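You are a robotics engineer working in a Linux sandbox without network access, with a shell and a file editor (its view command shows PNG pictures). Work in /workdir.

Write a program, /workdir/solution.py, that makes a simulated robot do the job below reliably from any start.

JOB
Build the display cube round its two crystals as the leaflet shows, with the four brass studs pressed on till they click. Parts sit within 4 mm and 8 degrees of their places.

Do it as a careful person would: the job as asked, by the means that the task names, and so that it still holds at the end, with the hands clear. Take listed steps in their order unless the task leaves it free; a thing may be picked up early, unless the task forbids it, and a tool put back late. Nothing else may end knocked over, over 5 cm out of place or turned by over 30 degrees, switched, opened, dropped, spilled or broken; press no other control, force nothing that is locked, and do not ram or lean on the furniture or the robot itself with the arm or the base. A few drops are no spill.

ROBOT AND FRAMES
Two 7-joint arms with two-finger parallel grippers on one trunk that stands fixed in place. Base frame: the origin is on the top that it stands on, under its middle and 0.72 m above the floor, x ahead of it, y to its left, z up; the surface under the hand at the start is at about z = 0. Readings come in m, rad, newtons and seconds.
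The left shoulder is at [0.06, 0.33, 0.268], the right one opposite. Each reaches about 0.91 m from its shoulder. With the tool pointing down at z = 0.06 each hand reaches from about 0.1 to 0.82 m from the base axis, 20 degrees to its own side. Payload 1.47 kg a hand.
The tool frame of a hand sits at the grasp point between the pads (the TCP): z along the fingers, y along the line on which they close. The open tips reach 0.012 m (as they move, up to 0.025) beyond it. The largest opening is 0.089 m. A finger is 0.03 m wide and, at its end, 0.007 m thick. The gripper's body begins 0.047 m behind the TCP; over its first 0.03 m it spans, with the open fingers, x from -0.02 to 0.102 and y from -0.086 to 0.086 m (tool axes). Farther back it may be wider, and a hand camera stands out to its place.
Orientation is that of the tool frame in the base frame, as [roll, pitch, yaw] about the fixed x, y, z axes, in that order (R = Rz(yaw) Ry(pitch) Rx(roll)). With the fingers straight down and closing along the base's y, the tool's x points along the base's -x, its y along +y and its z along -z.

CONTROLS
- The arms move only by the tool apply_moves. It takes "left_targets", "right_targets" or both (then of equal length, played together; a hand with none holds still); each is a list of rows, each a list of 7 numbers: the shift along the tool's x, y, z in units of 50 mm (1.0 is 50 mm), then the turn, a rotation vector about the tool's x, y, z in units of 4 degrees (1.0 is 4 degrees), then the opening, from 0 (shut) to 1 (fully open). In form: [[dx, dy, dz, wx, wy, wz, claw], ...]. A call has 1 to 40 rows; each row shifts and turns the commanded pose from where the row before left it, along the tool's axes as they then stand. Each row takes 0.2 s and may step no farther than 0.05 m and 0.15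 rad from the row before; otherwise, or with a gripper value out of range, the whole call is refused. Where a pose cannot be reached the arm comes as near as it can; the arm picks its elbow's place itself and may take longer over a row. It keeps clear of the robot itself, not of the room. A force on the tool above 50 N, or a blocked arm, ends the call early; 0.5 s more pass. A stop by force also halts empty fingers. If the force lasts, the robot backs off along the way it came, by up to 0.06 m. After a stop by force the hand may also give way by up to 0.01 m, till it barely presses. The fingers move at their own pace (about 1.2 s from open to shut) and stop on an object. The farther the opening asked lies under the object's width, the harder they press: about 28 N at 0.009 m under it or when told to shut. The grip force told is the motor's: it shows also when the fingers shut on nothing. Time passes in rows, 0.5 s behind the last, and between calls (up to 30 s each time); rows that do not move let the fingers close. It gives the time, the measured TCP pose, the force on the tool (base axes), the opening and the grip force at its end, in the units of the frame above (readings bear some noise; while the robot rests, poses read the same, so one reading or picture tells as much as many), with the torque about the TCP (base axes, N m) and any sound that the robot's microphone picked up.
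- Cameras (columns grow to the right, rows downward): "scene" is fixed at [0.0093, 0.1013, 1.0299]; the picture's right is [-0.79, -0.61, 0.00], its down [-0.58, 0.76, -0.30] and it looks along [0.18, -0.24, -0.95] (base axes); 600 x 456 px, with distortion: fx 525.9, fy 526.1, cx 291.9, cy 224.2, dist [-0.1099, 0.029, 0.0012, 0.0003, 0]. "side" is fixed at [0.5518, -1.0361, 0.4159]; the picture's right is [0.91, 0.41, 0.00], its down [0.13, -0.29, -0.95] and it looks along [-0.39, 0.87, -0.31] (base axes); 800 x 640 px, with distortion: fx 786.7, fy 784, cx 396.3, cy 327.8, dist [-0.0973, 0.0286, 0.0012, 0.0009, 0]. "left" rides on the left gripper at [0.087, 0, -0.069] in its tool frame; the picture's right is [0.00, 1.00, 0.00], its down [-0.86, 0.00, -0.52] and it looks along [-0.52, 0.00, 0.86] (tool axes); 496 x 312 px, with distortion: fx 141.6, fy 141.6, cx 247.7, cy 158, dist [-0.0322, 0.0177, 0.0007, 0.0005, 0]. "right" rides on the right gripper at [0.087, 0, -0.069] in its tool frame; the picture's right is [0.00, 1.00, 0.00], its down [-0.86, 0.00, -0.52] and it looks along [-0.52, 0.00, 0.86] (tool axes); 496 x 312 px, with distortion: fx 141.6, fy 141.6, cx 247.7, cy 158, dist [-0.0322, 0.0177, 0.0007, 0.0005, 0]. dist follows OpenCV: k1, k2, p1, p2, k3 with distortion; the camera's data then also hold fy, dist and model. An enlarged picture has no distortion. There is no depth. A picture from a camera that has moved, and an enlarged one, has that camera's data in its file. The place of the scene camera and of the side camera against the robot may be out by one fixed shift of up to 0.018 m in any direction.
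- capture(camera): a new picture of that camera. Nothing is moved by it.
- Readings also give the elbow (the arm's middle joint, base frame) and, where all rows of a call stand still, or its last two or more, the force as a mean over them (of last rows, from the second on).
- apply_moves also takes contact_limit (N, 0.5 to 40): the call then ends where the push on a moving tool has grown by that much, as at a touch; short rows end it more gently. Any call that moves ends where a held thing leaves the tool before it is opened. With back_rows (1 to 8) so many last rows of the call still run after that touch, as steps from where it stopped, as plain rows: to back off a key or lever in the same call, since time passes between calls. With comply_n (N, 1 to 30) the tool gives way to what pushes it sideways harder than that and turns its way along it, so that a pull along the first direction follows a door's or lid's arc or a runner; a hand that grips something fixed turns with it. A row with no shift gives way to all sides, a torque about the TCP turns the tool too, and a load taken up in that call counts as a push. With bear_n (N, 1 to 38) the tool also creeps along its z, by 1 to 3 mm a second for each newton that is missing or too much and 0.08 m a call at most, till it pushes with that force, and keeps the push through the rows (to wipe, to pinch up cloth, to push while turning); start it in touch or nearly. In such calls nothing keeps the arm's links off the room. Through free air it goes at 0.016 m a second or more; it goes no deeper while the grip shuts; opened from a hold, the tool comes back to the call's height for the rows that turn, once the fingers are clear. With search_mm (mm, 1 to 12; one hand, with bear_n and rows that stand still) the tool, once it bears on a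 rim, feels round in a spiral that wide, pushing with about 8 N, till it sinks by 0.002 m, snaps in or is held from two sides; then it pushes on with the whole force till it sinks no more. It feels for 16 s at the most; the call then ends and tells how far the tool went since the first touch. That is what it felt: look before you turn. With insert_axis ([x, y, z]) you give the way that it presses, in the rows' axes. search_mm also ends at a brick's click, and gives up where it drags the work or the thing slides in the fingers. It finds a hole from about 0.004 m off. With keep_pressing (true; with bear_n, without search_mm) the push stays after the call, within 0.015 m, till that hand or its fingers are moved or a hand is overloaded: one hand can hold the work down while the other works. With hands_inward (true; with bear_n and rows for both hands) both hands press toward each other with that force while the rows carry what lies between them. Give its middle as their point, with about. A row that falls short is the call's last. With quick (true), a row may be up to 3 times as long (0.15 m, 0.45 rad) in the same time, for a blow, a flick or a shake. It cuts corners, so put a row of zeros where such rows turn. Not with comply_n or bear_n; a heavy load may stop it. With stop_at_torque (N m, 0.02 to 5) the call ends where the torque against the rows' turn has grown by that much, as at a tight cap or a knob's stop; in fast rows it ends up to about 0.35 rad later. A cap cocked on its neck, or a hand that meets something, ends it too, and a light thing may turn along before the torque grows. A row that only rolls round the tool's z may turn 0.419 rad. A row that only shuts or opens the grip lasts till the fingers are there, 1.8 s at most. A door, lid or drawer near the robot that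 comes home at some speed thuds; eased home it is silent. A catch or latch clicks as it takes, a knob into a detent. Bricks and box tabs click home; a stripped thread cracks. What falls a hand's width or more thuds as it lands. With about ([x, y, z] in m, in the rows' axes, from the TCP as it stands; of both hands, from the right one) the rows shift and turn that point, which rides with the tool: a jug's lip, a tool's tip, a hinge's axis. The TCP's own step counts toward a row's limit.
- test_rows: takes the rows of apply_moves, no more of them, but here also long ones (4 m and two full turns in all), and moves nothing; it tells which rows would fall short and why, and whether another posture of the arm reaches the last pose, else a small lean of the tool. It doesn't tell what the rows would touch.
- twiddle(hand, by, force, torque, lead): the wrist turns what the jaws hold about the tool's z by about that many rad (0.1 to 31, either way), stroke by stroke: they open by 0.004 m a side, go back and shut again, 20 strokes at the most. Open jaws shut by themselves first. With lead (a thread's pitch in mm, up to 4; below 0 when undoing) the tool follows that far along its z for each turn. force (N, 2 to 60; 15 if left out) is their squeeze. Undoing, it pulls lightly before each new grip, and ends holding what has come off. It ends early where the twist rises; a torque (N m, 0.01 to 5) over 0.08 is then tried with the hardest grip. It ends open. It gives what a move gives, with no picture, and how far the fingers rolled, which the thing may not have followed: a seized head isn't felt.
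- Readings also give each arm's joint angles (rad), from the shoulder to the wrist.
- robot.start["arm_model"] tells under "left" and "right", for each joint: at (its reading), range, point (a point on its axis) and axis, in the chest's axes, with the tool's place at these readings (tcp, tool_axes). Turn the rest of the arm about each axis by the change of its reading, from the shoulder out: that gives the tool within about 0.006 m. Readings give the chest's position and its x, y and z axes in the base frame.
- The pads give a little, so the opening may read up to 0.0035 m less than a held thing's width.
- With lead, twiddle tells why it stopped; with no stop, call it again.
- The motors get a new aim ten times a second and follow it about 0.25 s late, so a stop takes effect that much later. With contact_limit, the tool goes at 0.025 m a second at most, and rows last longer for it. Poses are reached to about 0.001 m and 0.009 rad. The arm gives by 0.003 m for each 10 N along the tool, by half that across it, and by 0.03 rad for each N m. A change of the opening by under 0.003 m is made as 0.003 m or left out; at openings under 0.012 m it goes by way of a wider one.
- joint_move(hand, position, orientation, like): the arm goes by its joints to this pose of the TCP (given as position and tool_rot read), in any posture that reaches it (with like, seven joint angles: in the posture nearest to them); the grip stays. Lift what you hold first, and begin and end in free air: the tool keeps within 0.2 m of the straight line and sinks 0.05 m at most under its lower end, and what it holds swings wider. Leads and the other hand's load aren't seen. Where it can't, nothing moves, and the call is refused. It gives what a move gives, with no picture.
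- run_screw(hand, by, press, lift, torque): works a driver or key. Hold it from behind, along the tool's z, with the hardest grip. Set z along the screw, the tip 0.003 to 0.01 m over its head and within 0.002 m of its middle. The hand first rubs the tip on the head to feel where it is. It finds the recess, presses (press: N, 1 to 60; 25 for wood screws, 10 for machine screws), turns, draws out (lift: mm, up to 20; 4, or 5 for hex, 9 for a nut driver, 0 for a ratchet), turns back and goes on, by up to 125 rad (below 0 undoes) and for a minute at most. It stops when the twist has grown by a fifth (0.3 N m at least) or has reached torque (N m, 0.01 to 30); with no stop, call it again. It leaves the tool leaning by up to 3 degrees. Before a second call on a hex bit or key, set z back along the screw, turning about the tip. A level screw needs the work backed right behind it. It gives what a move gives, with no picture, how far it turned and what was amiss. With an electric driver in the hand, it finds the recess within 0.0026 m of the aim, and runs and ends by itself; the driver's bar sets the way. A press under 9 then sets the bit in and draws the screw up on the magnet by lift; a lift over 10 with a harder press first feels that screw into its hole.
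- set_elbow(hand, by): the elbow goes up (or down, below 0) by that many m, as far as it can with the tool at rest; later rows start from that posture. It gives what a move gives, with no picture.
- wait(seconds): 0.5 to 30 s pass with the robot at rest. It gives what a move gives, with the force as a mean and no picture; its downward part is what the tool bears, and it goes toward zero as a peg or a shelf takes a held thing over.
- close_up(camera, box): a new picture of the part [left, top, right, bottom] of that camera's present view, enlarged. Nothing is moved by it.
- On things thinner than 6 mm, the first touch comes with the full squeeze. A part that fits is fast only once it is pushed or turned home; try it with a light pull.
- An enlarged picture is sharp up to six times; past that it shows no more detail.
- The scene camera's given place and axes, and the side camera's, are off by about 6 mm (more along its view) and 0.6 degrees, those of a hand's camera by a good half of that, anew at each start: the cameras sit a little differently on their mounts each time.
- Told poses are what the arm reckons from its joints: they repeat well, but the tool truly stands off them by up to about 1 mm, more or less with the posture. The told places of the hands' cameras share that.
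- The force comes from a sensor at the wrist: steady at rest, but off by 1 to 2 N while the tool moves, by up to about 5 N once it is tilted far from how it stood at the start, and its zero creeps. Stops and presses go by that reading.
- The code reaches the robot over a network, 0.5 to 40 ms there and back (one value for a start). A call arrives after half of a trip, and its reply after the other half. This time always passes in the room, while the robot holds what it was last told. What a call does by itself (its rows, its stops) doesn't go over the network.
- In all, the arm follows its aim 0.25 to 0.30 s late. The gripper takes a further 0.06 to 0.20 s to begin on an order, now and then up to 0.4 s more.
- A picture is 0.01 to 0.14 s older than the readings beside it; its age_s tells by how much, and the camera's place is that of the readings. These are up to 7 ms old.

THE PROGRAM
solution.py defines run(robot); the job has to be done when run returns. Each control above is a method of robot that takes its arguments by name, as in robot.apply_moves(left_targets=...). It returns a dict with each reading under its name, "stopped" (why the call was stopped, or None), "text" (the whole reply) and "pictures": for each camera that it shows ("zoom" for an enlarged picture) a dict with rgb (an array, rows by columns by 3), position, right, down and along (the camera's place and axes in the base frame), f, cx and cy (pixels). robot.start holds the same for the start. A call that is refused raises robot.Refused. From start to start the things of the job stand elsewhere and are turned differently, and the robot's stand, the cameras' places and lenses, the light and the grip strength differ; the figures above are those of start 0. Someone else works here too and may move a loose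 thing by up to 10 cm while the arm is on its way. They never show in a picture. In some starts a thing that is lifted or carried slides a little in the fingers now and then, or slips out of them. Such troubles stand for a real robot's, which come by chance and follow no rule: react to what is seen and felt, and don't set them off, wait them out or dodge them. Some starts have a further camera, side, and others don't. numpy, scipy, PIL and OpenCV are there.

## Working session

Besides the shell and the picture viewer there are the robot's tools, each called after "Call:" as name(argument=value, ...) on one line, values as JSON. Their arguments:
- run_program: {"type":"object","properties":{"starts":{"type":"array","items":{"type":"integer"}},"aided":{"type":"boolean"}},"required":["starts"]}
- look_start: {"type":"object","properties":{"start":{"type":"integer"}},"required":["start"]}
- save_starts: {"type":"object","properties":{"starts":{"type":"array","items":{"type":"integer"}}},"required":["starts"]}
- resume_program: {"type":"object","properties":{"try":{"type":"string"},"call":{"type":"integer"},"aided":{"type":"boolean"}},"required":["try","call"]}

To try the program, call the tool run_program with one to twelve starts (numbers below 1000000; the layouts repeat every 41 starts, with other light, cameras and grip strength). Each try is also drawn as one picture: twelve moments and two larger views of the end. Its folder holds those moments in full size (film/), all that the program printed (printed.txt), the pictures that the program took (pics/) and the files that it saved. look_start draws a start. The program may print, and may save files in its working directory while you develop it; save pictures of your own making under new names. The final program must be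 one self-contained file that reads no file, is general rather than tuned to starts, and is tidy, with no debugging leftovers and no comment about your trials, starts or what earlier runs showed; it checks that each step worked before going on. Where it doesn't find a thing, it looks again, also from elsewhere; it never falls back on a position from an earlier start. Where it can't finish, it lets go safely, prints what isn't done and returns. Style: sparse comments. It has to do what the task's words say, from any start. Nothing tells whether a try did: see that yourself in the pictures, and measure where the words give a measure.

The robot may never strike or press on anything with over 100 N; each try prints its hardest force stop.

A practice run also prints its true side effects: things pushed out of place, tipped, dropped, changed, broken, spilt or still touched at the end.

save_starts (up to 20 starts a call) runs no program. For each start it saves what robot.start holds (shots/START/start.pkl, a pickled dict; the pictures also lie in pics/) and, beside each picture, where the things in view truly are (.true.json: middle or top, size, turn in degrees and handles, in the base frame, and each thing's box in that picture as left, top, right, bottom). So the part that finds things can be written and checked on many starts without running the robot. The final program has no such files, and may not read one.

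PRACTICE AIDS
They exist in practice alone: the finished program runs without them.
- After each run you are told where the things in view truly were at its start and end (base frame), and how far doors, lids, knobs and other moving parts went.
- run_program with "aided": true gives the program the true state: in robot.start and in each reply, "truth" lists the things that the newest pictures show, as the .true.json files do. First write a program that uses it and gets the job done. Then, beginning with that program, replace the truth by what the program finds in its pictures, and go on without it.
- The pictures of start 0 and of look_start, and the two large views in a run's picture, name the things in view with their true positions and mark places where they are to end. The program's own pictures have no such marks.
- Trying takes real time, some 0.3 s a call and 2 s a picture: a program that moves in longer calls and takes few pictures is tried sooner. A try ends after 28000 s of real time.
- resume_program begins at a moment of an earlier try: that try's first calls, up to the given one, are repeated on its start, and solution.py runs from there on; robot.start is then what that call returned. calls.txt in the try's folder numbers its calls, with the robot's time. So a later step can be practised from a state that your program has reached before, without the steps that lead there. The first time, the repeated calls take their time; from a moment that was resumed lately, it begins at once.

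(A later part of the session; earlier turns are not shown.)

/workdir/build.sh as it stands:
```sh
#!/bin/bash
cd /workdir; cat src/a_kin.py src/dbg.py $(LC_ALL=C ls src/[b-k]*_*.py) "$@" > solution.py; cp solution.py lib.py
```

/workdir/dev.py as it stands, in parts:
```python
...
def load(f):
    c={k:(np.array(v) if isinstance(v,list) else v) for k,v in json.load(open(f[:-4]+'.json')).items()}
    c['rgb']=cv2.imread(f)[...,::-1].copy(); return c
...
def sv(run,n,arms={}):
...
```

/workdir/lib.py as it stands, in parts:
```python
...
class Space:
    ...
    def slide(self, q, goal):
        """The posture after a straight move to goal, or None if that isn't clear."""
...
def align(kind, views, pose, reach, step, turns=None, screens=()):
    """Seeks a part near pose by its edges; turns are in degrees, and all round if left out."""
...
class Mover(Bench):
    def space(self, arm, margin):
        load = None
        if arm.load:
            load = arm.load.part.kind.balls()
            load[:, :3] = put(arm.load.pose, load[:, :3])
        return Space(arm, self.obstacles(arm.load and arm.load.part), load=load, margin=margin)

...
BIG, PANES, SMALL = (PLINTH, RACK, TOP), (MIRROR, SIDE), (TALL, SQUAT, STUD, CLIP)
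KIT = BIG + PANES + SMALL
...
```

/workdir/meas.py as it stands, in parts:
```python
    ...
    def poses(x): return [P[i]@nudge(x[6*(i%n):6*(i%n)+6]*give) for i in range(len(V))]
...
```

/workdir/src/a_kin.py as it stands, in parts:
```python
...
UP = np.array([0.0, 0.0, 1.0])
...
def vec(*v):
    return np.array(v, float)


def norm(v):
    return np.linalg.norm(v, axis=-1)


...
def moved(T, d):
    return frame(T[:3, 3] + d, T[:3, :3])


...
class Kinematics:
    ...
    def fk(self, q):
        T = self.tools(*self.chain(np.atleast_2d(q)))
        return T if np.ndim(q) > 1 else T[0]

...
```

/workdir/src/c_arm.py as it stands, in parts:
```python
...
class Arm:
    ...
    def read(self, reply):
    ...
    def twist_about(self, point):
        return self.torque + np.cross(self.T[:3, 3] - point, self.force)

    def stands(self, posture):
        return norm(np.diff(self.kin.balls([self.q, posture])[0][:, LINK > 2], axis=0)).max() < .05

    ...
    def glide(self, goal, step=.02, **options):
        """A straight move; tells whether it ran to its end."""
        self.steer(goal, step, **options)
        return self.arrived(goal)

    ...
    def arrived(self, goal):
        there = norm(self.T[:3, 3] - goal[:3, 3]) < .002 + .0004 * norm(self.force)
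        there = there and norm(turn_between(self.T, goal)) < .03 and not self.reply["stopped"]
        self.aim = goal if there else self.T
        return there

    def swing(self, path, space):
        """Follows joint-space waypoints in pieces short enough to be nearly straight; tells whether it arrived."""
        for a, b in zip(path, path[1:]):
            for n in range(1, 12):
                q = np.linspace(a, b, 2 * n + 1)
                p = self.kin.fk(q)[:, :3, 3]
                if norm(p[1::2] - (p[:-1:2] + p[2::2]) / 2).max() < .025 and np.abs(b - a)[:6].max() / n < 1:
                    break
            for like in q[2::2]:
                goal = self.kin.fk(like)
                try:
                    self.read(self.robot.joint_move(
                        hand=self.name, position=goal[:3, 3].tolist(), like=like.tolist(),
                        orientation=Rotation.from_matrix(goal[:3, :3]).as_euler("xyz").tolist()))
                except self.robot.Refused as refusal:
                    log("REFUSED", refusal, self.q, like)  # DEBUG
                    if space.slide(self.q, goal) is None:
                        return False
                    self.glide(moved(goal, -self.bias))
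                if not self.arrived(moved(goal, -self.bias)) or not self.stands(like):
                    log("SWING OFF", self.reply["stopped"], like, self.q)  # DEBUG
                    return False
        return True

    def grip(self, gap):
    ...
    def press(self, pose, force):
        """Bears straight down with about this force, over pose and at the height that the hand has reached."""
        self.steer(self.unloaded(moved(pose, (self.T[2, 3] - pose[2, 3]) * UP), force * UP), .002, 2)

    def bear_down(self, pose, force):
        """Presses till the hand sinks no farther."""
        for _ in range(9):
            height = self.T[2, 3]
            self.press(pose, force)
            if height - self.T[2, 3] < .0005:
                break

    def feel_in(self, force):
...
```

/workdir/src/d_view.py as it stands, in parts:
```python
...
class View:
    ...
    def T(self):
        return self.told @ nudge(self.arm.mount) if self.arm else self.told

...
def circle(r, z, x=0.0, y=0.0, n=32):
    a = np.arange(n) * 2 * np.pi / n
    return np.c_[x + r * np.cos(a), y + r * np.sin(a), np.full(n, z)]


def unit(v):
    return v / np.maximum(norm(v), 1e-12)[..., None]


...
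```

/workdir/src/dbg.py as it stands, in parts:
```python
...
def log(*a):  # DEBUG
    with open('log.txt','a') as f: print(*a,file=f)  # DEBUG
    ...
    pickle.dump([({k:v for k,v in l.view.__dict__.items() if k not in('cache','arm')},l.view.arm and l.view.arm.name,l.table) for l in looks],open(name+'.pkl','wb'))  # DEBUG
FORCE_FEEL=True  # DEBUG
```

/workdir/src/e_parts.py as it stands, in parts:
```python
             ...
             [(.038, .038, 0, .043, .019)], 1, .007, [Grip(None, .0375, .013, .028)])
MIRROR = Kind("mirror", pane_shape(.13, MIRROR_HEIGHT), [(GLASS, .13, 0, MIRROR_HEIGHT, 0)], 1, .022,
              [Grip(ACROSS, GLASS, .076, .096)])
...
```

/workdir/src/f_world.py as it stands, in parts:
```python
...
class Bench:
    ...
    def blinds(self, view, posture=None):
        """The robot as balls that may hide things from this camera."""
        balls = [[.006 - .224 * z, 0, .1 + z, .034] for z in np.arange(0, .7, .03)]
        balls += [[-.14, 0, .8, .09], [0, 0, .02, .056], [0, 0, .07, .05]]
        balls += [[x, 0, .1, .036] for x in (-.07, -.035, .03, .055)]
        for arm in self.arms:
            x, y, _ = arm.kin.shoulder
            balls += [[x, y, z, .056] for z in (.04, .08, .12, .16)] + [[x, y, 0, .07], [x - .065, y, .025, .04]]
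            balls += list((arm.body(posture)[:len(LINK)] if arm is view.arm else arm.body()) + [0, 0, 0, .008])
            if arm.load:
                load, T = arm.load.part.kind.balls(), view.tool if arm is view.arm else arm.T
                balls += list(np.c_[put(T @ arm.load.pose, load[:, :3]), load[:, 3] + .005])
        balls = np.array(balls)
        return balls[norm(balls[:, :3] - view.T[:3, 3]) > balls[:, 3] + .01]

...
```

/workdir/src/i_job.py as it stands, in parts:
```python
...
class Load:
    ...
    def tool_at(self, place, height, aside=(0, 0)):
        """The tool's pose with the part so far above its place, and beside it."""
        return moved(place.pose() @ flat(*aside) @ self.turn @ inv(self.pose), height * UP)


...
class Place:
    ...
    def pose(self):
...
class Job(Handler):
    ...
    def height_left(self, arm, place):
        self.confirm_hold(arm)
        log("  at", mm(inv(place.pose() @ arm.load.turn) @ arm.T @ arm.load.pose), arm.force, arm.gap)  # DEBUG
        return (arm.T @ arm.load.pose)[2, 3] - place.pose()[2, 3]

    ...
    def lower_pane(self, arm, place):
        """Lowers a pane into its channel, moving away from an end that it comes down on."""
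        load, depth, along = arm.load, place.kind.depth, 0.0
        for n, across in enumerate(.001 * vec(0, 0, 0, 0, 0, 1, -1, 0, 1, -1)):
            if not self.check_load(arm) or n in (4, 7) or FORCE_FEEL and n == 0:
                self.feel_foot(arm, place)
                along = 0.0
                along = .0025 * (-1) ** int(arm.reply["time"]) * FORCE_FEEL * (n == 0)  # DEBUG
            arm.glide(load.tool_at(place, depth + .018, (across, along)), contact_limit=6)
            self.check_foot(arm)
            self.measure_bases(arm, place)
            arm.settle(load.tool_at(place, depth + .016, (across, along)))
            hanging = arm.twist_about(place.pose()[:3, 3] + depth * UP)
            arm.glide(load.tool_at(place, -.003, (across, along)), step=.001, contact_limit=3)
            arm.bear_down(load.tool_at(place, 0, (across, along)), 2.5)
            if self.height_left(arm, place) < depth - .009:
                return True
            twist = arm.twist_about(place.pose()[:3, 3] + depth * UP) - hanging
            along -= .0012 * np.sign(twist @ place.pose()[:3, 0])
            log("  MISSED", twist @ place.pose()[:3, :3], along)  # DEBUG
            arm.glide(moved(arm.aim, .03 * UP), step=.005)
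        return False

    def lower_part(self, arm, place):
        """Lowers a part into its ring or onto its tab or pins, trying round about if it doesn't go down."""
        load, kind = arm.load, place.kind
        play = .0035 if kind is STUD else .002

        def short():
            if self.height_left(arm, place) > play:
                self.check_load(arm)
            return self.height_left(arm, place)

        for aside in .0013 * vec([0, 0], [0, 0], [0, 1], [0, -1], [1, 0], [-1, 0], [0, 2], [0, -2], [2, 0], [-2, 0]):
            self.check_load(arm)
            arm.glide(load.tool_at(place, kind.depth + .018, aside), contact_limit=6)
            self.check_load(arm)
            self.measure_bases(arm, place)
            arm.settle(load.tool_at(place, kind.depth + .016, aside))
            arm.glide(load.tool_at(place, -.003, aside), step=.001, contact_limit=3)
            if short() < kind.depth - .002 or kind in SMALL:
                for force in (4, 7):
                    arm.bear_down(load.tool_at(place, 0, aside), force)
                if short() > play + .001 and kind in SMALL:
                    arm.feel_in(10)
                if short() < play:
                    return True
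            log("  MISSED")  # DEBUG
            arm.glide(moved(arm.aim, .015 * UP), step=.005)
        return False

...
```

```bash
cd /workdir && cp -r src src_bak1 && python3 - <<'EOF'
import re
def sub(f,a,b,c=1):
    s=open(f).read(); assert s.count(a)>=1,(f,a); assert c==0 or s.count(a)==c,(f,a,s.count(a)); open(f,'w').write(s.replace(a,b))
sub('src/dbg.py','FORCE_FEEL=True  # DEBUG\n','')
J='src/i_job.py'
sub(J,' or FORCE_FEEL and n == 0','')
sub(J,'''                along = .0025 * (-1) ** int(arm.reply["time"]) * FORCE_FEEL * (n == 0)  # DEBUG\n''','')
sub('src/e_parts.py','MIRROR_HEIGHT, 0)], 1, .022,','MIRROR_HEIGHT, 0)], 1, .02,')
A='src/c_arm.py'
sub(A,'''    def bear_down(self, pose, force):
        """Presses till the hand sinks no farther."""
        for _ in range(9):
            height = self.T[2, 3]
            self.press(pose, force)
            if height - self.T[2, 3] < .0005:
                break
''','''    def bear_down(self, pose, force, unburdened):
        """Presses till the hand sinks no farther, and gives way a little to what pushes it sideways."""
        aside = np.zeros(3)
        for _ in range(24):
            height = self.T[2, 3]
            self.press(moved(pose, aside), force)
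            push = (self.force - unburdened) * [1, 1, 0]
            log("    bear", np.round((self.T[:3, 3] - pose[:3, 3]) * 1e3, 1), np.round(self.force - unburdened, 1))  # DEBUG
            if norm(push) > 1 and norm(aside) < .002:
                aside += min(.0003 * norm(push), .0007) * unit(push)
            elif height - self.T[2, 3] < .0005:
                break
        return moved(pose, aside)
''')
sub(A,'''                if norm(p[1::2] - (p[:-1:2] + p[2::2]) / 2).max() < .025 and np.abs(b - a)[:6].max() / n < 1:
                    break
            for like in q[2::2]:
                goal = self.kin.fk(like)
                try:
                    self.read(self.robot.joint_move(
                        hand=self.name, position=goal[:3, 3].tolist(), like=like.tolist(),
                        orientation=Rotation.from_matrix(goal[:3, :3]).as_euler("xyz").tolist()))
                except self.robot.Refused as refusal:
                    log("REFUSED", refusal, self.q, like)  # DEBUG
                    if space.slide(self.q, goal) is None:
                        return False
                    self.glide(moved(goal, -self.bias))
                if not self.arrived(moved(goal, -self.bias)) or not self.stands(like):
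                    log("SWING OFF", self.reply["stopped"], like, self.q)  # DEBUG
                    return False
        return True
''','''                bulge = norm(p[1::2] - (p[:-1:2] + p[2::2]) / 2).max()
                if bulge < .025 and (np.abs(b - a) < n * vec(1, 1, 1, 1, 1, 1, 2.2)).all():
                    break
            if not all(self.take_posture(posture, space) for posture in q[2::2]):
                return False
        return True

    def take_posture(self, posture, space, halvings=2):
        goal = self.kin.fk(posture)
        try:
            self.read(self.robot.joint_move(
                hand=self.name, position=goal[:3, 3].tolist(), like=posture.tolist(),
                orientation=Rotation.from_matrix(goal[:3, :3]).as_euler("xyz").tolist()))
        except self.robot.Refused as refusal:
            log("REFUSED", refusal, self.q, posture)  # DEBUG
            if space.slide(self.q, goal) is None:
                halves = ((self.q + posture) / 2, posture)
                return halvings > 0 and all(self.take_posture(q, space, halvings - 1) for q in halves)
            self.glide(moved(goal, -self.bias))
        log("SWING OFF", self.reply["stopped"], posture, self.q) if not (self.arrived(moved(goal, -self.bias)) and self.stands(posture)) else 0  # DEBUG
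        return self.arrived(moved(goal, -self.bias)) and self.stands(posture)
''')
sub(J,'''            hanging = arm.twist_about(place.pose()[:3, 3] + depth * UP)
            arm.glide(load.tool_at(place, -.003, (across, along)), step=.001, contact_limit=3)
            arm.bear_down(load.tool_at(place, 0, (across, along)), 2.5)
            if self.height_left(arm, place) < depth - .009:
                return True
            twist = arm.twist_about(place.pose()[:3, 3] + depth * UP) - hanging
            along -= .0012 * np.sign(twist @ place.pose()[:3, 0])
            log("  MISSED", twist @ place.pose()[:3, :3], along)  # DEBUG
''','''            mouth = place.pose()[:3, 3] + depth * UP
            unburdened, hanging = arm.force, arm.twist_about(mouth)
            arm.glide(load.tool_at(place, -.003, (across, along)), step=.001, contact_limit=3)
            arm.bear_down(load.tool_at(place, 0, (across, along)), 4, unburdened)
            if self.height_left(arm, place) < depth - .009:
                return True
            twist = (arm.twist_about(mouth) - hanging) @ place.pose()[:3, 0]
            along -= .0012 * np.sign(twist) * (abs(twist) > .04)
            log("  MISSED", twist, along)  # DEBUG
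''')
sub(J,'''            arm.glide(load.tool_at(place, -.003, aside), step=.001, contact_limit=3)
            if short() < kind.depth - .002 or kind in SMALL:
                for force in (4, 7):
                    arm.bear_down(load.tool_at(place, 0, aside), force)
''','''            unburdened, goal = arm.force, load.tool_at(place, -.003, aside)
            arm.glide(goal, step=.001, contact_limit=3)
            if short() < kind.depth - .002 or kind in SMALL:
                for force in (4, 7):
                    goal = arm.bear_down(goal, force, unburdened)
''')
W='src/f_world.py'
sub(W,'''            balls += [[x, y, z, .056] for z in (.04, .08, .12, .16)] + [[x, y, 0, .07], [x - .065, y, .025, .04]]
''','''            balls += [[x, y, z, .051] for z in np.arange(.02, .17, .02)] + [[x - .065, y, .025, .04]]
            balls += [[*at, .014] for at in circle(.051, 0, x, y, n=16)]
''')
EOF
grep -n "def circle" -A6 src/d_view.py; grep -n "def unit" -A3 src/a_kin.py; grep -n "class Trouble" -A25 src/*.py | head -50; ls runs | tail -12; cat dev.py
```

```text
93:def circle(r, z, x=0.0, y=0.0, n=32):
94-    a = np.arange(n) * 2 * np.pi / n
95-    return np.c_[x + r * np.cos(a), y + r * np.sin(a), np.full(n, z)]
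96-
97-
98-def unit(v):
99-    return v / np.maximum(norm(v), 1e-12)[..., None]
src/a_kin.py:16:class Trouble(Exception):
src/a_kin.py-17-    """A step that could not be done as planned."""
src/a_kin.py-18-
src/a_kin.py-19-
src/a_kin.py-20-class NoWay(Trouble):
src/a_kin.py-21-    """An arm can't get to where it was sent."""
src/a_kin.py-22-
src/a_kin.py-23-
src/a_kin.py-24-class Stuck(Trouble):
src/a_kin.py-25-    """A part can't be put in its place as it is held."""
src/a_kin.py-26-
src/a_kin.py-27-
src/a_kin.py-28-class Lost(Trouble):
src/a_kin.py-29-    """A thing is not where it was last seen."""
src/a_kin.py-30-
src/a_kin.py-31-    def __init__(self, part):
src/a_kin.py-32-        super().__init__(f"the {part.kind.name} is not where it was")
src/a_kin.py-33-        self.part = part
src/a_kin.py-34-
src/a_kin.py-35-
src/a_kin.py-36-def vec(*v):
src/a_kin.py-37-    return np.array(v, float)
src/a_kin.py-38-
src/a_kin.py-39-
src/a_kin.py-40-def norm(v):
src/a_kin.py-41-    return np.linalg.norm(v, axis=-1)
023_start6
023_start7
023_start9
024_start9
025_start10
025_start2
025_start7
025_start9
026_start1
026_start17
026_start24
026_start4
import pickle, numpy as np, json, cv2, glob
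def start(s): return pickle.load(open(f'/workdir/shots/{s}/start.pkl','rb'))
def truth(s):
    th={}
    for f in glob.glob(f'/workdir/shots/{s}/pics/*.true.json'):
        for t in json.load(open(f))['things']:
            th[(t['name'],tuple(t['centre']))]=t
    return list(th.values())
def proj(c,P):
    d=np.asarray(P,float)-c['position']; z=d@c['along']; x=d@c['right']/z; y=d@c['down']/z
    if 'dist' in c:
        k=c['dist']; r2=x*x+y*y; g=1+k[0]*r2+k[1]*r2*r2
        x,y=x*g+2*k[2]*x*y+k[3]*(r2+2*x*x), y*g+k[2]*(r2+2*y*y)+2*k[3]*x*y
    return np.stack([np.where(z>0,c['f']*x+c['cx'],-99), c.get('fy',c['f'])*y+c['cy']],-1)
def load(f):
    c={k:(np.array(v) if isinstance(v,list) else v) for k,v in json.load(open(f[:-4]+'.json')).items()}
    c['rgb']=cv2.imread(f)[...,::-1].copy(); return c
class FA:
    def __init__(s): s.mount=np.zeros(6); s.T=None; s.gap=None
def lv(f,arm=None,gap=None):
    import lib
    v=lib.View(load(f),arm)
    if gap is not None:
        v.gap=gap; v.tool=v.told@lib.inv(lib.frame((.087,0,-.069),lib.vec([0,1,0],[-.8563,0,-.5165],[-.5165,0,.8563]).T))
    return v
def draw(shape,v,pose,scale=1,screens=()):
    import lib
    im=cv2.resize(v.rgb[...,::-1],None,fx=scale,fy=scale,interpolation=cv2.INTER_CUBIC).copy()
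    k,uv,n=shape.shown(v,pose,screens)
    for p in uv: cv2.circle(im,tuple(int(x) for x in ((p+.5)*scale-.5)*16),12,(0,0,255),-1,cv2.LINE_AA,4)
    return im
def sv(run,n,arms={}):
    import lib
    d=pickle.load(open(glob.glob(f'/workdir/runs/{run:03d}*/s{n:03d}.pkl' if isinstance(run,int) else f'/workdir/runs/{run}/s{n:03d}.pkl')[0],'rb'))
    v=lib.View.__new__(lib.View); v.__dict__.update(d); v.cache={}; v.arm=None; v.open=d.get('open',np.ones(v.rgb.shape[:2],bool))
    if d['hand']:
        v.arm=arms.get(d['hand']) or FA()
        if d['hand'] not in arms: v.arm.mount=d['mount']
    return v
```

```bash
cd /workdir && grep -h "examine\|guess\|surveyed\|reviewed" runs/026_start24/log.txt | cut -c1-260 | head -40; ls runs/026_start24 | grep -c examine; ls runs/026_start17 | head -30; grep -l "examine" runs/*/log.txt
```

```text
surveyed ('le', '') ('pl', 'TRUE[ 4.  -2.2 -0. ] t0') ('to', 'TRUE[ 4.6 -0.5  0.5] t0') ('ra', 'TRUE[ 3.1 -2.1  0. ] t0') ('mi', 'TRUE[-1.9 -3.5  0. ] t0') ('si', 'TRUE[ 2.3 -1.9  0.5] t0') ('si', 'TRUE[ 2.4 -2.3  0.5] t0') ('ta', 'TRUE[-2.5 -6.1 -0. ] t0') ('
reviewed ('le', '') ('pl', 'TRUE[-0.2  0.2  0. ] t0') ('to', 'TRUE[ 4.6 -0.5  0.5] t0') ('ra', 'TRUE[ 3.1 -2.1  0. ] t0') ('mi', 'TRUE[-1.9 -3.5  0. ] t0') ('si', 'TRUE[ 2.3 -1.9  0.5] t0') ('si', 'TRUE[ 2.4 -2.3  0.5] t0') ('ta', 'TRUE[-2.5 -6.1 -0. ] t0') ('
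  examine clip [(0, np.float64(0.01)), (90, np.float64(0.01)), (90, np.float64(0.01))] [309.0 -77.8 0.0 | -0.0 0.0 -88.7] OLD[  0.8 -18.1  -0. ] t0
  guess 0.68 0 [115.5 118.6 0.0 | -0.0 -0.0 109.1] TRUE[ 0.9  1.3 -0. ] t0
  examine clip [(0, np.float64(0.39)), (90, np.float64(0.12)), (90, np.float64(0.16))] [114.6 118.2 -0.0 | -0.0 -0.0 110.0] TRUE[1.  0.3 0. ] t0
  examine stud [(0, np.float64(0.0)), (49, np.float64(0.0)), (90, np.float64(0.0)), (118, np.float64(0.0)), (180, np.float64(0.0))] [139.8 32.9 -0.0 | 0.0 0.0 -0.0] OLD[ 7.2 -9.9  0. ] t0
  guess 0.53 90 [443.9 281.7 -0.0 | 0.0 0.0 65.9] TRUE[-1.2 -3.9  0. ] t0
  examine stud [(0, np.float64(0.27)), (49, np.float64(0.18)), (90, np.float64(0.15)), (118, np.float64(0.16)), (180, np.float64(0.08))] [446.1 278.6 -0.0 | 0.0 -0.0 65.9] TRUE[ 0.7 -0.7  0. ] t0
  guess 0.45 0 [523.7 -29.2 -0.0 | 0.0 -0.0 0.0] TRUE[ 0.3 -2.8  0. ] t0
  examine stud [(0, np.float64(0.29)), (49, np.float64(0.17)), (90, np.float64(0.18)), (118, np.float64(0.19)), (180, np.float64(0.13))] [523.3 -31.2 -0.0 | 0.0 -0.0 0.0] TRUE[ 0.7 -0.8  0. ] t0
10
calls.txt
film
film.png
log.txt
pics
printed.txt
solution.py
runs/024_start9/log.txt
runs/025_start7/log.txt
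runs/026_start24/log.txt
runs/026_start4/log.txt
```

```bash
cd /workdir && ./build.sh && cat > ex.py <<'EOF'
import sys,re,glob,os
from dev import *
from lib import *
KN={k.name.replace(' ','_'):k for k in KIT}
for run in sys.argv[1:]:
    fs=sorted(glob.glob(f'runs/{run}/s*_examine_*.jpg'))
    ns=[(int(os.path.basename(f)[1:4]),os.path.basename(f)[13:-4]) for f in fs]
    for (a,k),(b,_) in zip(ns[::2],ns[1::2]):
        kind=KN[k]; views=[sv(run,a),sv(run,b)]; pose=views[0].poses[0]
        if kind not in SMALL: continue
        out=[]
        for form in kind.forms:
            st=min(.001+.03*form.radius,.002)
            s=align(form,views,pose,.015,st)
            each=[align(form,[v],s.pose,.003,.001,[0]) for v in views]
            out.append('%d: %.2f -> %s d%.1f'%(np.degrees(form.lean),s.merit,'/'.join('%.2f'%e.merit for e in each),1e3*norm(each[0].pose[:3,3]-each[1].pose[:3,3])))
        print(run,a,k,[v.hand for v in views],' | '.join(out))
EOF
python3 ex.py 026_start24 026_start4 025_start7 024_start9; grep -h "examine" runs/026_start4/log.txt runs/025_start7/log.txt runs/024_start9/log.txt | sed 's/np.float64//g' | cut -c1-200
```

```text
026_start24 95 clip ['left', 'left'] 0: 0.05 -> 0.04/0.10 d3.8 | 90: 0.08 -> 0.03/0.12 d4.8 | 90: 0.08 -> 0.08/0.08 d2.7
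026_start24 97 clip ['left', 'left'] 0: 0.41 -> 0.83/0.51 d2.4 | 90: 0.12 -> 0.17/0.15 d3.9 | 90: 0.16 -> 0.28/0.10 d1.7
026_start24 139 stud ['right', 'right'] 0: 0.00 -> 0.00/0.00 d2.8 | 49: 0.00 -> 0.00/0.00 d3.2 | 90: 0.00 -> 0.00/0.00 d1.0 | 118: 0.00 -> 0.00/0.00 d0.0 | 180: 0.00 -> 0.00/0.00 d1.0
026_start24 141 stud ['left', 'left'] 0: 0.31 -> 0.69/0.73 d3.3 | 49: 0.17 -> 0.29/0.19 d1.8 | 90: 0.14 -> 0.22/0.16 d3.0 | 118: 0.17 -> 0.23/0.22 d2.4 | 180: 0.11 -> 0.22/0.24 d3.6
026_start24 143 stud ['left', 'left'] 0: 0.29 -> 0.62/0.67 d2.5 | 49: 0.17 -> 0.15/0.26 d1.6 | 90: 0.19 -> 0.11/0.40 d2.9 | 118: 0.19 -> 0.19/0.30 d2.1 | 180: 0.13 -> 0.20/0.30 d2.0
026_start4 137 stud ['left', 'left'] 0: 0.00 -> 0.00/0.00 d4.8 | 49: 0.00 -> 0.00/0.00 d4.1 | 90: 0.00 -> 0.00/0.00 d3.0 | 118: 0.00 -> 0.00/0.00 d3.2 | 180: 0.00 -> 0.00/0.00 d3.2
026_start4 139 stud ['left', 'left'] 0: 0.67 -> 0.62/0.69 d0.6 | 49: 0.26 -> 0.19/0.45 d3.9 | 90: 0.24 -> 0.24/0.19 d0.6 | 118: 0.26 -> 0.21/0.24 d0.8 | 180: 0.20 -> 0.22/0.26 d2.0
025_start7 25 squat_crystal ['right', 'right'] 0: 0.75 -> 0.72/0.73 d0.9 | 73: 0.14 -> 0.08/0.20 d6.2 | 90: 0.13 -> 0.08/0.15 d2.9 | 131: 0.11 -> 0.13/0.06 d2.9 | 180: 0.08 -> 0.13/0.13 d4.8
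025_start7 145 clip ['right', 'right'] 0: 0.17 -> 0.13/0.32 d0.2 | 90: 0.08 -> 0.05/0.13 d2.6 | 90: 0.20 -> 0.08/0.17 d2.2
025_start7 147 clip ['right', 'right'] 0: 0.17 -> 0.41/0.18 d3.7 | 90: 0.09 -> 0.19/0.05 d3.0 | 90: 0.39 -> 0.63/0.29 d0.6
025_start7 150 clip ['left', 'left'] 0: 0.11 -> 0.36/0.20 d3.9 | 90: 0.16 -> 0.13/0.15 d1.7 | 90: 0.41 -> 0.58/0.30 d1.1
025_start7 153 clip ['left', 'left'] 0: 0.10 -> 0.35/0.24 d4.0 | 90: 0.12 -> 0.12/0.13 d2.4 | 90: 0.28 -> 0.66/0.25 d1.8
025_start7 155 clip ['left', 'left'] 0: 0.14 -> 0.37/0.26 d3.0 | 90: 0.13 -> 0.15/0.14 d2.4 | 90: 0.41 -> 0.65/0.26 d0.6
025_start7 158 clip ['left', 'left'] 0: 0.12 -> 0.35/0.25 d2.7 | 90: 0.13 -> 0.17/0.16 d2.5 | 90: 0.41 -> 0.64/0.28 d0.6
025_start7 161 clip ['left', 'left'] 0: 0.11 -> 0.38/0.25 d3.1 | 90: 0.13 -> 0.18/0.16 d2.3 | 90: 0.41 -> 0.65/0.27 d0.8
025_start7 164 clip ['left', 'left'] 0: 0.12 -> 0.37/0.24 d3.3 | 90: 0.11 -> 0.17/0.15 d2.2 | 90: 0.39 -> 0.64/0.29 d1.1
025_start7 167 clip ['left', 'left'] 0: 0.12 -> 0.37/0.25 d3.2 | 90: 0.12 -> 0.18/0.15 d2.1 | 90: 0.40 -> 0.64/0.27 d0.8
025_start7 170 clip ['left', 'left'] 0: 0.12 -> 0.36/0.26 d3.5 | 90: 0.12 -> 0.18/0.14 d2.0 | 90: 0.37 -> 0.65/0.28 d1.1
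025_start7 173 clip ['left', 'left'] 0: 0.11 -> 0.37/0.25 d3.0 | 90: 0.12 -> 0.17/0.14 d2.4 | 90: 0.38 -> 0.65/0.26 d0.9
025_start7 176 clip ['left', 'left'] 0: 0.11 -> 0.35/0.17 d2.7 | 90: 0.21 -> 0.17/0.18 d1.1 | 90: 0.50 -> 0.65/0.38 d0.3
025_start7 179 clip ['left', 'left'] 0: 0.11 -> 0.36/0.24 d3.1 | 90: 0.12 -> 0.18/0.14 d2.4 | 90: 0.38 -> 0.63/0.25 d0.9
024_start9 19 stud ['right', 'right'] 0: 0.00 -> 0.00/0.00 d4.0 | 49: 0.00 -> 0.00/0.00 d3.2 | 90: 0.00 -> 0.00/0.00 d1.0 | 118: 0.00 -> 0.00/0.00 d3.2 | 180: 0.00 -> 0.00/0.00 d2.2
024_start9 21 stud ['right', 'right'] 0: 0.21 -> 0.30/0.20 d1.8 | 49: 0.34 -> 0.35/0.25 d0.3 | 90: 0.37 -> 0.38/0.57 d1.3 | 118: 0.27 -> 0.38/0.15 d1.4 | 180: 0.12 -> 0.13/0.11 d1.4
024_start9 24 stud ['left', 'left'] 0: 0.22 -> 0.20/0.18 d0.7 | 49: 0.26 -> 0.22/0.28 d0.8 | 90: 0.63 -> 0.65/0.57 d0.8 | 118: 0.27 -> 0.35/0.15 d0.3 | 180: 0.16 -> 0.13/0.10 d1.2
024_start9 29 stud ['left', 'left'] 0: 0.65 -> 0.69/0.70 d0.6 | 49: 0.21 -> 0.22/0.18 d0.6 | 90: 0.25 -> 0.27/0.20 d1.3 | 118: 0.19 -> 0.07/0.21 d2.0 | 180: 0.27 -> 0.23/0.25 d0.1
024_start9 34 stud ['left', 'left'] 0: 0.35 -> 0.47/0.27 d1.2 | 49: 0.29 -> 0.36/0.26 d1.6 | 90: 0.67 -> 0.64/0.63 d0.8 | 118: 0.32 -> 0.41/0.16 d0.7 | 180: 0.26 -> 0.26/0.19 d1.1
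024_start9 39 stud ['left', 'left'] 0: 0.75 -> 0.71/0.73 d0.5 | 49: 0.18 -> 0.19/0.17 d1.2 | 90: 0.27 -> 0.25/0.21 d1.1 | 118: 0.19 -> 0.10/0.22 d0.3 | 180: 0.20 -> 0.23/0.22 d0.7
024_start9 43 clip ['left', 'left'] 0: 0.21 -> 0.28/0.27 d1.6 | 90: 0.48 -> 0.51/0.42 d0.1 | 90: 0.19 -> 0.12/0.23 d1.8
024_start9 48 clip ['left', 'left'] 0: 0.70 -> 0.90/0.60 d0.9 | 90: 0.21 -> 0.25/0.23 d2.9 | 90: 0.28 -> 0.14/0.35 d2.9
024_start9 52 squat_crystal ['right', 'right'] 0: 0.01 -> 0.03/0.15 d4.4 | 73: 0.03 -> 0.01/0.05 d2.9 | 90: 0.04 -> 0.03/0.03 d0.9 | 131: 0.10 -> 0.11/0.05 d0.6 | 180: 0.09 -> 0.14/0.18 d4.1
024_start9 54 squat_crystal ['right', 'right'] 0: 0.14 -> 0.14/0.18 d1.9 | 73: 0.18 -> 0.25/0.10 d2.2 | 90: 0.17 -> 0.20/0.12 d3.6 | 131: 0.57 -> 0.56/0.62 d1.4 | 180: 0.08 -> 0.10/0.10 d3.8
024_start9 59 squat_crystal ['left', 'right'] 0: 0.28 -> 0.21/0.41 d5.6 | 73: 0.53 -> 0.48/0.54 d1.3 | 90: 0.38 -> 0.34/0.30 d1.5 | 131: 0.24 -> 0.21/0.15 d1.7 | 180: 0.12 -> 0.16/0.09 d1.7
024_start9 63 tall_crystal ['left', 'left'] 0: 0.00 -> 0.00/0.00 d6.4 | 86: 0.02 -> 0.02/0.02 d4.9 | 96: 0.02 -> 0.05/0.01 d4.5
024_start9 65 tall_crystal ['left', 'left'] 0: 0.06 -> 0.02/0.17 d2.2 | 86: 0.56 -> 0.54/0.60 d1.0 | 96: 0.43 -> 0.42/0.56 d2.5
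024_start9 70 tall_crystal ['left', 'left'] 0: 0.62 -> 0.62/0.60 d0.3 | 86: 0.04 -> 0.01/0.07 d0.3 | 96: 0.07 -> 0.08/0.05 d1.9
024_start9 74 stud ['left', 'left'] 0: 0.00 -> 0.00/0.00 d4.2 | 49: 0.01 -> 0.00/0.01 d3.9 | 90: 0.00 -> 0.00/0.00 d3.0 | 118: 0.00 -> 0.00/0.00 d2.8 | 180: 0.00 -> 0.00/0.00 d2.8
024_start9 76 stud ['left', 'left'] 0: 0.32 -> 0.39/0.18 d0.1 | 49: 0.45 -> 0.49/0.36 d0.3 | 90: 0.56 -> 0.47/0.69 d0.7 | 118: 0.32 -> 0.44/0.17 d1.3 | 180: 0.23 -> 0.26/0.13 d0.9
024_start9 81 stud ['left', 'left'] 0: 0.75 -> 0.76/0.73 d0.3 | 49: 0.20 -> 0.19/0.20 d0.9 | 90: 0.26 -> 0.20/0.24 d0.2 | 118: 0.27 -> 0.21/0.25 d0.3 | 180: 0.23 -> 0.22/0.23 d0.4
024_start9 85 clip ['left', 'left'] 0: 0.21 -> 0.27/0.23 d1.5 | 90: 0.41 -> 0.38/0.42 d0.4 | 90: 0.13 -> 0.19/0.14 d4.4
024_start9 87 clip ['left', 'left'] 0: 0.29 -> 0.32/0.24 d1.5 | 90: 0.46 -> 0.51/0.41 d0.7 | 90: 0.22 -> 0.40/0.13 d3.9
024_start9 92 clip ['left', 'left'] 0: 0.62 -> 0.61/0.64 d0.2 | 90: 0.15 -> 0.17/0.20 d2.4 | 90: 0.12 -> 0.11/0.20 d2.7
  examine stud [(0, (0.0)), (49, (0.0)), (90, (0.0)), (118, (0.0)), (180, (0.0))] [236.7 -86.9 -0.0 | -0.0 0.0 0.0] OLD[-6.7  3.9  0. ] t1
  examine stud [(0, (0.61)), (49, (0.23)), (90, (0.24)), (118, (0.26)), (180, (0.19))] [436.3 321.5 0.0 | 0.0 0.0 0.0] TRUE[ 0.7 -0.5 -0. ] t0
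  examine squat crystal [(0, (0.74)), (73, (0.13)), (90, (0.11)), (131, (0.1)), (180, (0.09))] [426.8 169.8 0.0 | 0.0 0.0 -0.0] TRUE[1.2 0.2 0.5] t0
  examine clip [(0, (0.09)), (90, (0.11)), (90, (0.15))] [264.5 179.4 118.0 | 0.0 -0.0 173.7] OLD[-11.4  -1.9  14. ] t0
  examine clip [(0, (0.17)), (90, (0.09)), (90, (0.39))] [131.6 176.1 0.0 | 0.0 -0.0 -166.2] TRUE[-8.6  0.2 -0. ] t90
  examine clip [(0, (0.12)), (90, (0.14)), (90, (0.41))] [131.8 176.0 0.0 | -0.0 0.0 -165.9] TRUE[-8.5  0.1 -0. ] t90
  examine clip [(0, (0.1)), (90, (0.09)), (90, (0.28))] [132.4 176.1 0.0 | -0.0 0.0 -166.9] TRUE[-7.8 -0.1 -0. ] t90
  examine clip [(0, (0.13)), (90, (0.13)), (90, (0.37))] [131.9 176.2 0.0 | 0.0 0.0 -166.8] TRUE[-8.3  0.2 -0. ] t90
  examine clip [(0, (0.12)), (90, (0.11)), (90, (0.41))] [131.6 176.4 0.0 | -0.0 0.0 -167.4] TRUE[-8.5  0.2 -0. ] t90
  examine clip [(0, (0.12)), (90, (0.12)), (90, (0.4))] [131.9 176.1 0.0 | -0.0 0.0 -166.9] TRUE[-8.3  0.  -0. ] t90
  examine clip [(0, (0.1)), (90, (0.1)), (90, (0.37))] [132.3 176.0 0.0 | -0.0 0.0 -166.8] TRUE[-8.  -0.2 -0. ] t90
  examine clip [(0, (0.12)), (90, (0.12)), (90, (0.4))] [131.7 176.4 0.0 | -0.0 0.0 -166.8] TRUE[-8.5  0.3 -0. ] t90
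  examine clip [(0, (0.1)), (90, (0.12)), (90, (0.37))] [132.2 175.9 0.0 | -0.0 0.0 -167.2] TRUE[-8.1 -0.3 -0. ] t90
  examine clip [(0, (0.11)), (90, (0.12)), (90, (0.39))] [131.9 176.2 0.0 | -0.0 0.0 -167.1] TRUE[-8.3  0.  -0. ] t90
  examine clip [(0, (0.11)), (90, (0.2)), (90, (0.49))] [132.0 176.4 0.0 | -0.0 0.0 -167.6] TRUE[-8.2  0.2 -0. ] t90
  examine clip [(0, (0.09)), (90, (0.12)), (90, (0.38))] [132.0 176.1 0.0 | -0.0 0.0 -167.0] TRUE[-8.3 -0.  -0. ] t90
  examine stud [(0, (0.0)), (49, (0.0)), (90, (0.0)), (118, (0.0)), (180, (0.0))] [373.3 29.5 0.0 | 0.0 0.0 0.0] OLD[-20.3  -3.5   0. ] t0
  examine stud [(0, (0.21)), (49, (0.45)), (90, (0.53)), (118, (0.54)), (180, (0.35))] [348.4 122.4 0.0 | 0.0 0.0 154.6] TRUE[-1.2 -1.2 -1.2] t90
  examine stud [(0, (0.21)), (49, (0.39)), (90, (0.71)), (118, (0.48)), (180, (0.39))] [348.4 122.4 0.0 | 0.0 0.0 158.8] TRUE[-1.3 -1.2 -0. ] t90
  examine stud [(0, (0.67)), (49, (0.36)), (90, (0.29)), (118, (0.26)), (180, (0.68))] [396.0 82.9 -0.0 | 0.0 -0.0 -0.0] TRUE[0.  1.1 0.2] t0
  examine stud [(0, (0.34)), (49, (0.42)), (90, (0.69)), (118, (0.51)), (180, (0.62))] [371.8 16.3 0.0 | -0.0 0.0 2.6] TRUE[-1.7  0.7 -0. ] t90
  examine stud [(0, (0.72)), (49, (0.37)), (90, (0.26)), (118, (0.3)), (180, (0.51))] [396.2 83.8 -0.0 | 0.0 -0.0 -0.0] TRUE[-0.2  1.2  0. ] t0
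  examine clip [(0, (0.22)), (90, (0.46)), (90, (0.22))] [388.3 19.2 0.0 | 0.0 0.0 -138.3] TRUE[-7.4 -1.2  0.4] t90
  examine clip [(0, (0.64)), (90, (0.18)), (90, (0.24))] [108.7 -159.0 0.0 | -0.0 0.0 -30.1] TRUE[-0.3  1.  -0. ] t0
  examine squat crystal [(0, (0.01)), (73, (0.02)), (90, (0.03)), (131, (0.06)), (180, (0.0))] [428.5 -315.6 -0.0 | 0.0 0.0 102.1] TRUE[25.3 10.4 -1.1] t132
  examine squat crystal [(0, (0.14)), (73, (0.17)), (90, (0.15)), (131, (0.57)), (180, (0.08))] [409.7 -292.3 0.0 | 0.0 -0.0 -25.5] TRUE[ 3.3  0.8 -1.1] t132
  examine squat crystal [(0, (0.27)), (73, (0.36)), (90, (0.22)), (131, (0.15)), (180, (0.05))] [207.7 -484.1 0.0 | 0.0 -0.0 53.9] TRUE[ 3.9 -0.1 -1.5] t74
  examine tall crystal [(0, (0.0)), (86, (0.02)), (96, (0.01))] [269.0 -164.2 -0.0 | -0.0 0.0 -42.4] OLD[38.7 14.  20.5] t0
  examine tall crystal [(0, (0.05)), (86, (0.47)), (96, (0.37))] [313.3 -201.8 -0.0 | 0.0 -0.0 133.6] TRUE[-0.6 -0.4  0.5] t87
  examine tall crystal [(0, (0.38)), (86, (0.03)), (96, (0.03))] [291.6 -167.5 -0.0 | -0.0 0.0 0.0] TRUE[0.4 0.5 0. ] t0
  examine stud [(0, (0.0)), (49, (0.0)), (90, (0.0)), (118, (0.0)), (180, (0.0))] [373.7 28.2 0.0 | 0.0 0.0 0.0] OLD[ -3.7 -11.2   0. ] t90
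  examine stud [(0, (0.3)), (49, (0.58)), (90, (0.72)), (118, (0.6)), (180, (0.53))] [343.9 64.3 0.0 | -0.0 0.0 171.6] TRUE[-1.  -0.8 -0. ] t90
  examine stud [(0, (0.69)), (49, (0.38)), (90, (0.26)), (118, (0.29)), (180, (0.65))] [391.1 68.8 0.0 | -0.0 -0.0 0.0] TRUE[-0.1  1.2 -0. ] t0
  examine clip [(0, (0.06)), (90, (0.08)), (90, (0.08))] [357.5 -6.7 0.0 | 0.0 -0.0 -70.5] TRUE[-9.4 -0.4  0.4] t90
  examine clip [(0, (0.24)), (90, (0.47)), (90, (0.24))] [355.8 -5.8 0.0 | -0.0 0.0 -79.6] TRUE[-8.  -0.3  0.4] t90
  examine clip [(0, (0.59)), (90, (0.14)), (90, (0.1))] [375.6 -56.5 0.0 | 0.0 -0.0 89.6] TRUE[ 1.5 -0.4 -0. ] t0
```

```bash
cd /workdir && for r in 026_start24 026_start4 025_start7; do grep -E "^(cal|mount|bias|leaflet)" runs/$r/log.txt | cut -c1-200; done; grep -E "sight|measure" runs/026_start24/log.txt | cut -c1-170 | head -40
```

```text
cal left [222.2 203.1 -4.1 | -0.1 0.0 87.1] 0.9
cal left [223.0 204.5 -1.6 | -0.2 0.3 87.0] 0.94
cal left [221.2 206.3 -3.2 | -0.0 -0.0 87.1] 0.94
cal left [219.5 207.5 -2.0 | -0.1 0.2 87.0] 0.94
cal left [218.7 202.2 -4.4 | -0.1 0.1 87.0] 0.98
cal left [221.7 201.3 -2.3 | -0.1 -0.1 87.2] 0.95
mount [ 0.392  -1.738  -1.2956  2.8674 -3.8994  2.0822  2.8774  1.5967 -1.8845 -0.2455  6.7157 -4.8216] 0.3291221147047124 0.8548342082422338
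bias [ 0.      0.     -1.8846] [220.2 204.2 0.0 | 0.0 0.0 86.9]
cal right [220.0 199.9 2.0 | -0.2 0.4 86.9] 0.92
cal right [218.6 200.1 2.0 | -0.2 0.3 86.9] 0.95
cal right [216.9 201.4 2.7 | 0.1 0.1 87.1] 0.91
cal right [215.9 205.2 2.7 | -0.1 -0.1 87.1] 0.95
cal right [217.7 205.1 1.3 | 0.0 0.1 87.0] 0.98
cal right [220.0 206.9 2.5 | -0.3 0.0 87.1] 0.98
mount [ 2.1193  0.149   0.3922 -4.5614  6.0517 -6.7829 -4.0057 -0.1005  1.7431 -8.2678  6.4513  6.9976] 0.2738239631202351 0.8054575003530396
bias [-0.294  -1.3462  1.7431] [220.2 204.2 0.0 | 0.0 0.0 87.5]
leaflet [585.6 261.6 0.0 | 0.0 0.0 -87.0] [584.3 259.2 -0.0 | 0.0 -0.0 -86.2] 0.8157894736842105
cal left [264.9 321.0 -3.6 | 0.0 -0.2 -79.5] 0.87
cal left [270.5 320.4 -2.3 | -0.1 -0.2 -79.6] 0.93
cal left [267.2 320.9 -4.9 | -0.0 -0.0 -79.6] 0.97
cal left [266.7 313.9 -3.2 | 0.0 0.1 -79.6] 0.89
cal left [265.0 314.3 -5.0 | 0.1 0.0 -79.5] 0.92
cal left [267.7 314.9 -4.9 | -0.1 0.1 -79.5] 0.99
cal left [262.9 320.1 -5.0 | 0.0 -0.1 -79.4] 0.93
mount [-1.2774 -5.4319 -4.5317 -6.7342  1.2068 -2.5647  2.9966  2.095  -0.716  -1.5234 -1.5599 -0.2694] 0.32123920270940354 0.7825723193978493
bias [ 0.     0.    -0.716] [265.5 317.5 0.0 | 0.0 0.0 -79.4]
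leaflet [585.6 303.4 0.0 | 0.0 0.0 -89.0] [585.0 304.5 -0.0 | -0.0 -0.0 -89.3] 0.725
cal left [308.6 94.9 1.1 | -0.1 -0.4 -90.3] 0.95
cal left [314.3 95.4 3.2 | 0.2 -0.2 -90.0] 0.95
cal left [316.8 97.4 2.3 | 0.1 -0.1 -90.2] 0.9
cal left [315.4 101.7 1.1 | 0.2 0.2 -90.3] 1.0
cal left [309.3 104.8 0.7 | 0.1 0.2 -90.4] 0.93
cal left [309.9 104.9 1.6 | -0.0 0.2 -90.0] 0.98
cal left [306.8 96.6 2.3 | -0.1 -0.1 -90.1] 0.97
cal left [304.4 102.1 2.4 | 0.0 0.2 -90.2] 0.89
mount [ 3.2034 -0.1968  3.0627 -4.3386  7.2693  2.6242  2.3336  6.4083 -1.4358  1.7379 -2.7528  0.2949] 0.2947233416502864 0.8756092151459198
bias [ 0.      0.     -1.4358] [310.8 99.7 0.0 | 0.0 0.0 -90.2]
cal right [306.0 100.0 5.4 | -0.1 0.0 -90.5] 0.97
cal right [306.3 102.4 5.5 | 0.1 0.1 -90.3] 0.97
cal right [310.7 102.4 7.7 | 0.0 -0.1 -90.4] 0.97
cal right [312.3 103.7 7.1 | 0.1 -0.0 -90.3] 0.94
cal right [314.3 103.5 5.5 | 0.1 -0.3 -90.3] 0.99
cal right [311.3 100.7 7.0 | -0.1 0.0 -90.3] 0.99
cal right [312.0 96.8 5.3 | -0.1 -0.0 -90.6] 1.0
cal right [308.8 98.3 6.6 | -0.0 -0.1 -90.3] 0.95
mount [ -0.1712   1.1027   6.3734  -0.2585  -1.4749 -12.2223  -2.8249   1.5413   0.638   -1.7401  -2.7116  10.7198] 0.3313211794806902 0.9375077099907527
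bias [-0.4664  1.3704  0.638 ] [310.8 99.7 0.0 | 0.0 0.0 -89.7]
leaflet [590.6 100.7 0.0 | 0.0 0.0 -91.0] [596.7 102.8 0.0 | -0.0 -0.0 -89.6] 0.910958904109589
  sight tall crystal [350.9 244.2 0.0 | 0.0 0.0 -0.0] off [-1.6 -5.9 0.0 | 0.0 0.0 -0.0] 0.57 0.87 TRUE[-0.9 -0.2 -0. ] t0
  sight tall crystal [350.3 244.8 -0.0 | 0.0 0.0 0.0] off [-0.7 0.6 -0.0 | 0.0 -0.0 0.0] 0.57 0.85 TRUE[-0.3 -0.8  0. ] t0
  measure plinth [0.4 0.0 -0.0 | -0.0 0.0 0.1] 0.96 TRUE[-0.6  0.2  0. ] t0
  measure plinth [0.6 -0.1 -0.0 | -0.0 0.0 -0.1] 0.99 TRUE[-1.3  0.3  0. ] t0
  measure tall crystal [-31.6 -9.1 18.2 | 0.1 0.1 89.8] 0.66 TRUE[ 0.9  1.4 -0.2] t0
  sight squat crystal [377.6 317.4 0.0 | -0.0 0.0 0.0] off [2.6 3.2 0.0 | -0.0 0.0 0.0] 0.69 0.88 TRUE[-0.6 -0.4  0.5] t0
  sight squat crystal [377.6 317.2 0.0 | 0.0 0.0 0.0] off [0.1 -0.2 -0.0 | 0.0 0.0 -0.0] 0.76 0.88 TRUE[-0.6 -0.2  0.5] t0
  measure plinth [-0.1 -0.3 -0.0 | 0.0 0.0 0.1] 0.96 TRUE[-1.1  0.6  0. ] t0
  measure plinth [-0.3 -0.6 -0.0 | 0.0 0.0 0.1] 0.91 TRUE[-0.8  1.2  0. ] t0
  measure squat crystal [30.3 -7.8 18.7 | -0.2 0.0 90.7] 0.9 TRUE[ 1.3 -0.3 -0.2] t0
  sight mirror [354.7 497.6 10.0 | 0.0 -0.0 2.8] off [-0.1 0.0 0.0 | 0.0 -0.0 -0.3] 0.83 0.96 TRUE[-1.8 -3.5  0. ] t0
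  measure plinth [0.0 3.0 0.0 | 0.0 -0.0 -0.1] 0.88 TRUE[-0.8 -1.8  0. ] t0
  measure plinth [0.9 -0.2 0.0 | 0.0 -0.0 -0.2] 0.78 TRUE[-1.7 -1.6  0. ] t0
  measure plinth [0.5 -0.2 0.0 | -0.0 -0.0 -0.1] 0.72 TRUE[-2.2 -1.3  0. ] t0
  measure mirror [0.2 55.9 18.1 | -0.0 -0.1 89.7] 0.92 TRUE[-1.1  1.  -0.1] t0
  measure plinth [-1.4 -2.0 -0.0 | -0.0 0.0 -0.1] 0.77 TRUE[-0.8  0.7  0. ] t0
  sight side pane [207.2 448.3 10.0 | -0.0 0.1 -87.2] off [1.2 0.0 -0.0 | -0.0 0.1 -0.3] 0.82 0.95 TRUE[ 1.2 -1.3  0.5] t0
  measure plinth [-0.6 0.7 -0.0 | -0.0 0.0 -0.0] 0.81 TRUE[-0.2  0.   0. ] t0
  measure plinth [0.3 -0.4 -0.0 | -0.0 0.0 -0.1] 0.78 TRUE[-0.5  0.4  0. ] t0
  measure plinth [0.3 0.3 -0.0 | 0.0 0.0 0.1] 0.69 TRUE[-0.8  0.1  0. ] t0
  measure plinth [-0.1 -0.2 -0.0 | -0.0 0.0 -0.0] 0.69 TRUE[-0.7  0.3  0. ] t0
  measure plinth [0.3 0.0 -0.0 | -0.0 0.0 -0.0] 0.77 TRUE[-1.   0.3  0. ] t0
  measure side pane [-77.5 -0.4 18.0 | 0.1 0.3 -179.9] 0.94 TRUE[ 1.4 -1.6  0.5] t0
  measure plinth [-0.1 1.2 -0.0 | -0.0 0.0 0.0] 0.69 TRUE[-0.9 -0.9  0. ] t0
  sight side pane [202.9 528.3 10.0 | -0.0 0.1 -87.2] off [1.2 -0.0 -0.0 | -0.0 0.1 -0.2] 0.83 0.97 TRUE[ 1.1 -0.9  0.5] t0
  measure plinth [0.7 -1.2 -0.0 | -0.0 -0.0 0.1] 0.87 TRUE[-1.6  0.3  0. ] t0
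  measure plinth [-0.4 -0.3 0.0 | -0.0 0.0 0.1] 0.86 TRUE[-1.2  0.6  0. ] t0
  measure plinth [0.3 0.2 -0.0 | -0.0 -0.0 -0.0] 0.88 TRUE[-1.5  0.4  0. ] t0
  measure plinth [-0.1 -0.1 -0.0 | -0.0 -0.0 0.1] 0.87 TRUE[-1.4  0.5  0. ] t0
  measure side pane [78.4 -0.2 18.0 | 0.1 0.6 -179.8] 0.97 TRUE[ 1.2 -1.3  0.5] t0
  measure plinth [0.2 1.5 -0.0 | -0.0 0.0 -0.2] 0.79 TRUE[-1.6 -1.   0. ] t0
  sight clip [239.7 28.7 -0.0 | 0.0 0.0 64.0] off [-10.1 -1.1 -0.0 | 0.0 0.0 2.0] 0.69 0.61 TRUE[-1.   0.3  0. ] t0
  sight clip [239.8 29.1 -0.0 | 0.0 0.0 63.8] off [0.3 -0.0 -0.0 | 0.0 0.0 -0.2] 0.69 0.69 TRUE[-1.3  0.3  0. ] t0
  measure plinth [0.5 0.5 -0.0 | -0.0 0.0 0.3] 0.77 TRUE[-2.1 -1.5  0. ] t0
  measure side pane [-78.4 0.4 18.0 | -0.0 0.1 -179.9] 0.84 TRUE[1.7 0.4 0.5] t0
  measure clip [-78.5 30.1 118.0 | -0.3 -0.2 0.9] 0.57 TRUE[-1.1  0.8 -0. ] t0
  sight clip [375.0 -206.0 -0.0 | 0.0 -0.0 142.6] off [4.7 -6.6 -0.0 | 0.0 -0.0 1.0] 0.65 0.84 TRUE[0.2 1.3 0. ] t0
  sight clip [374.8 -206.0 -0.0 | 0.0 -0.0 144.2] off [0.2 0.1 -0.0 | 0.0 -0.0 1.6] 0.68 0.87 TRUE[0.1 1.3 0. ] t0
  measure plinth [-1.0 0.4 -0.0 | 0.0 -0.0 0.1] 0.83 TRUE[-1.1 -1.9  0. ] t0
  measure side pane [-78.3 0.4 18.0 | -0.0 -0.3 -179.9] 0.98 TRUE[0.2 0.7 0.5] t0
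```

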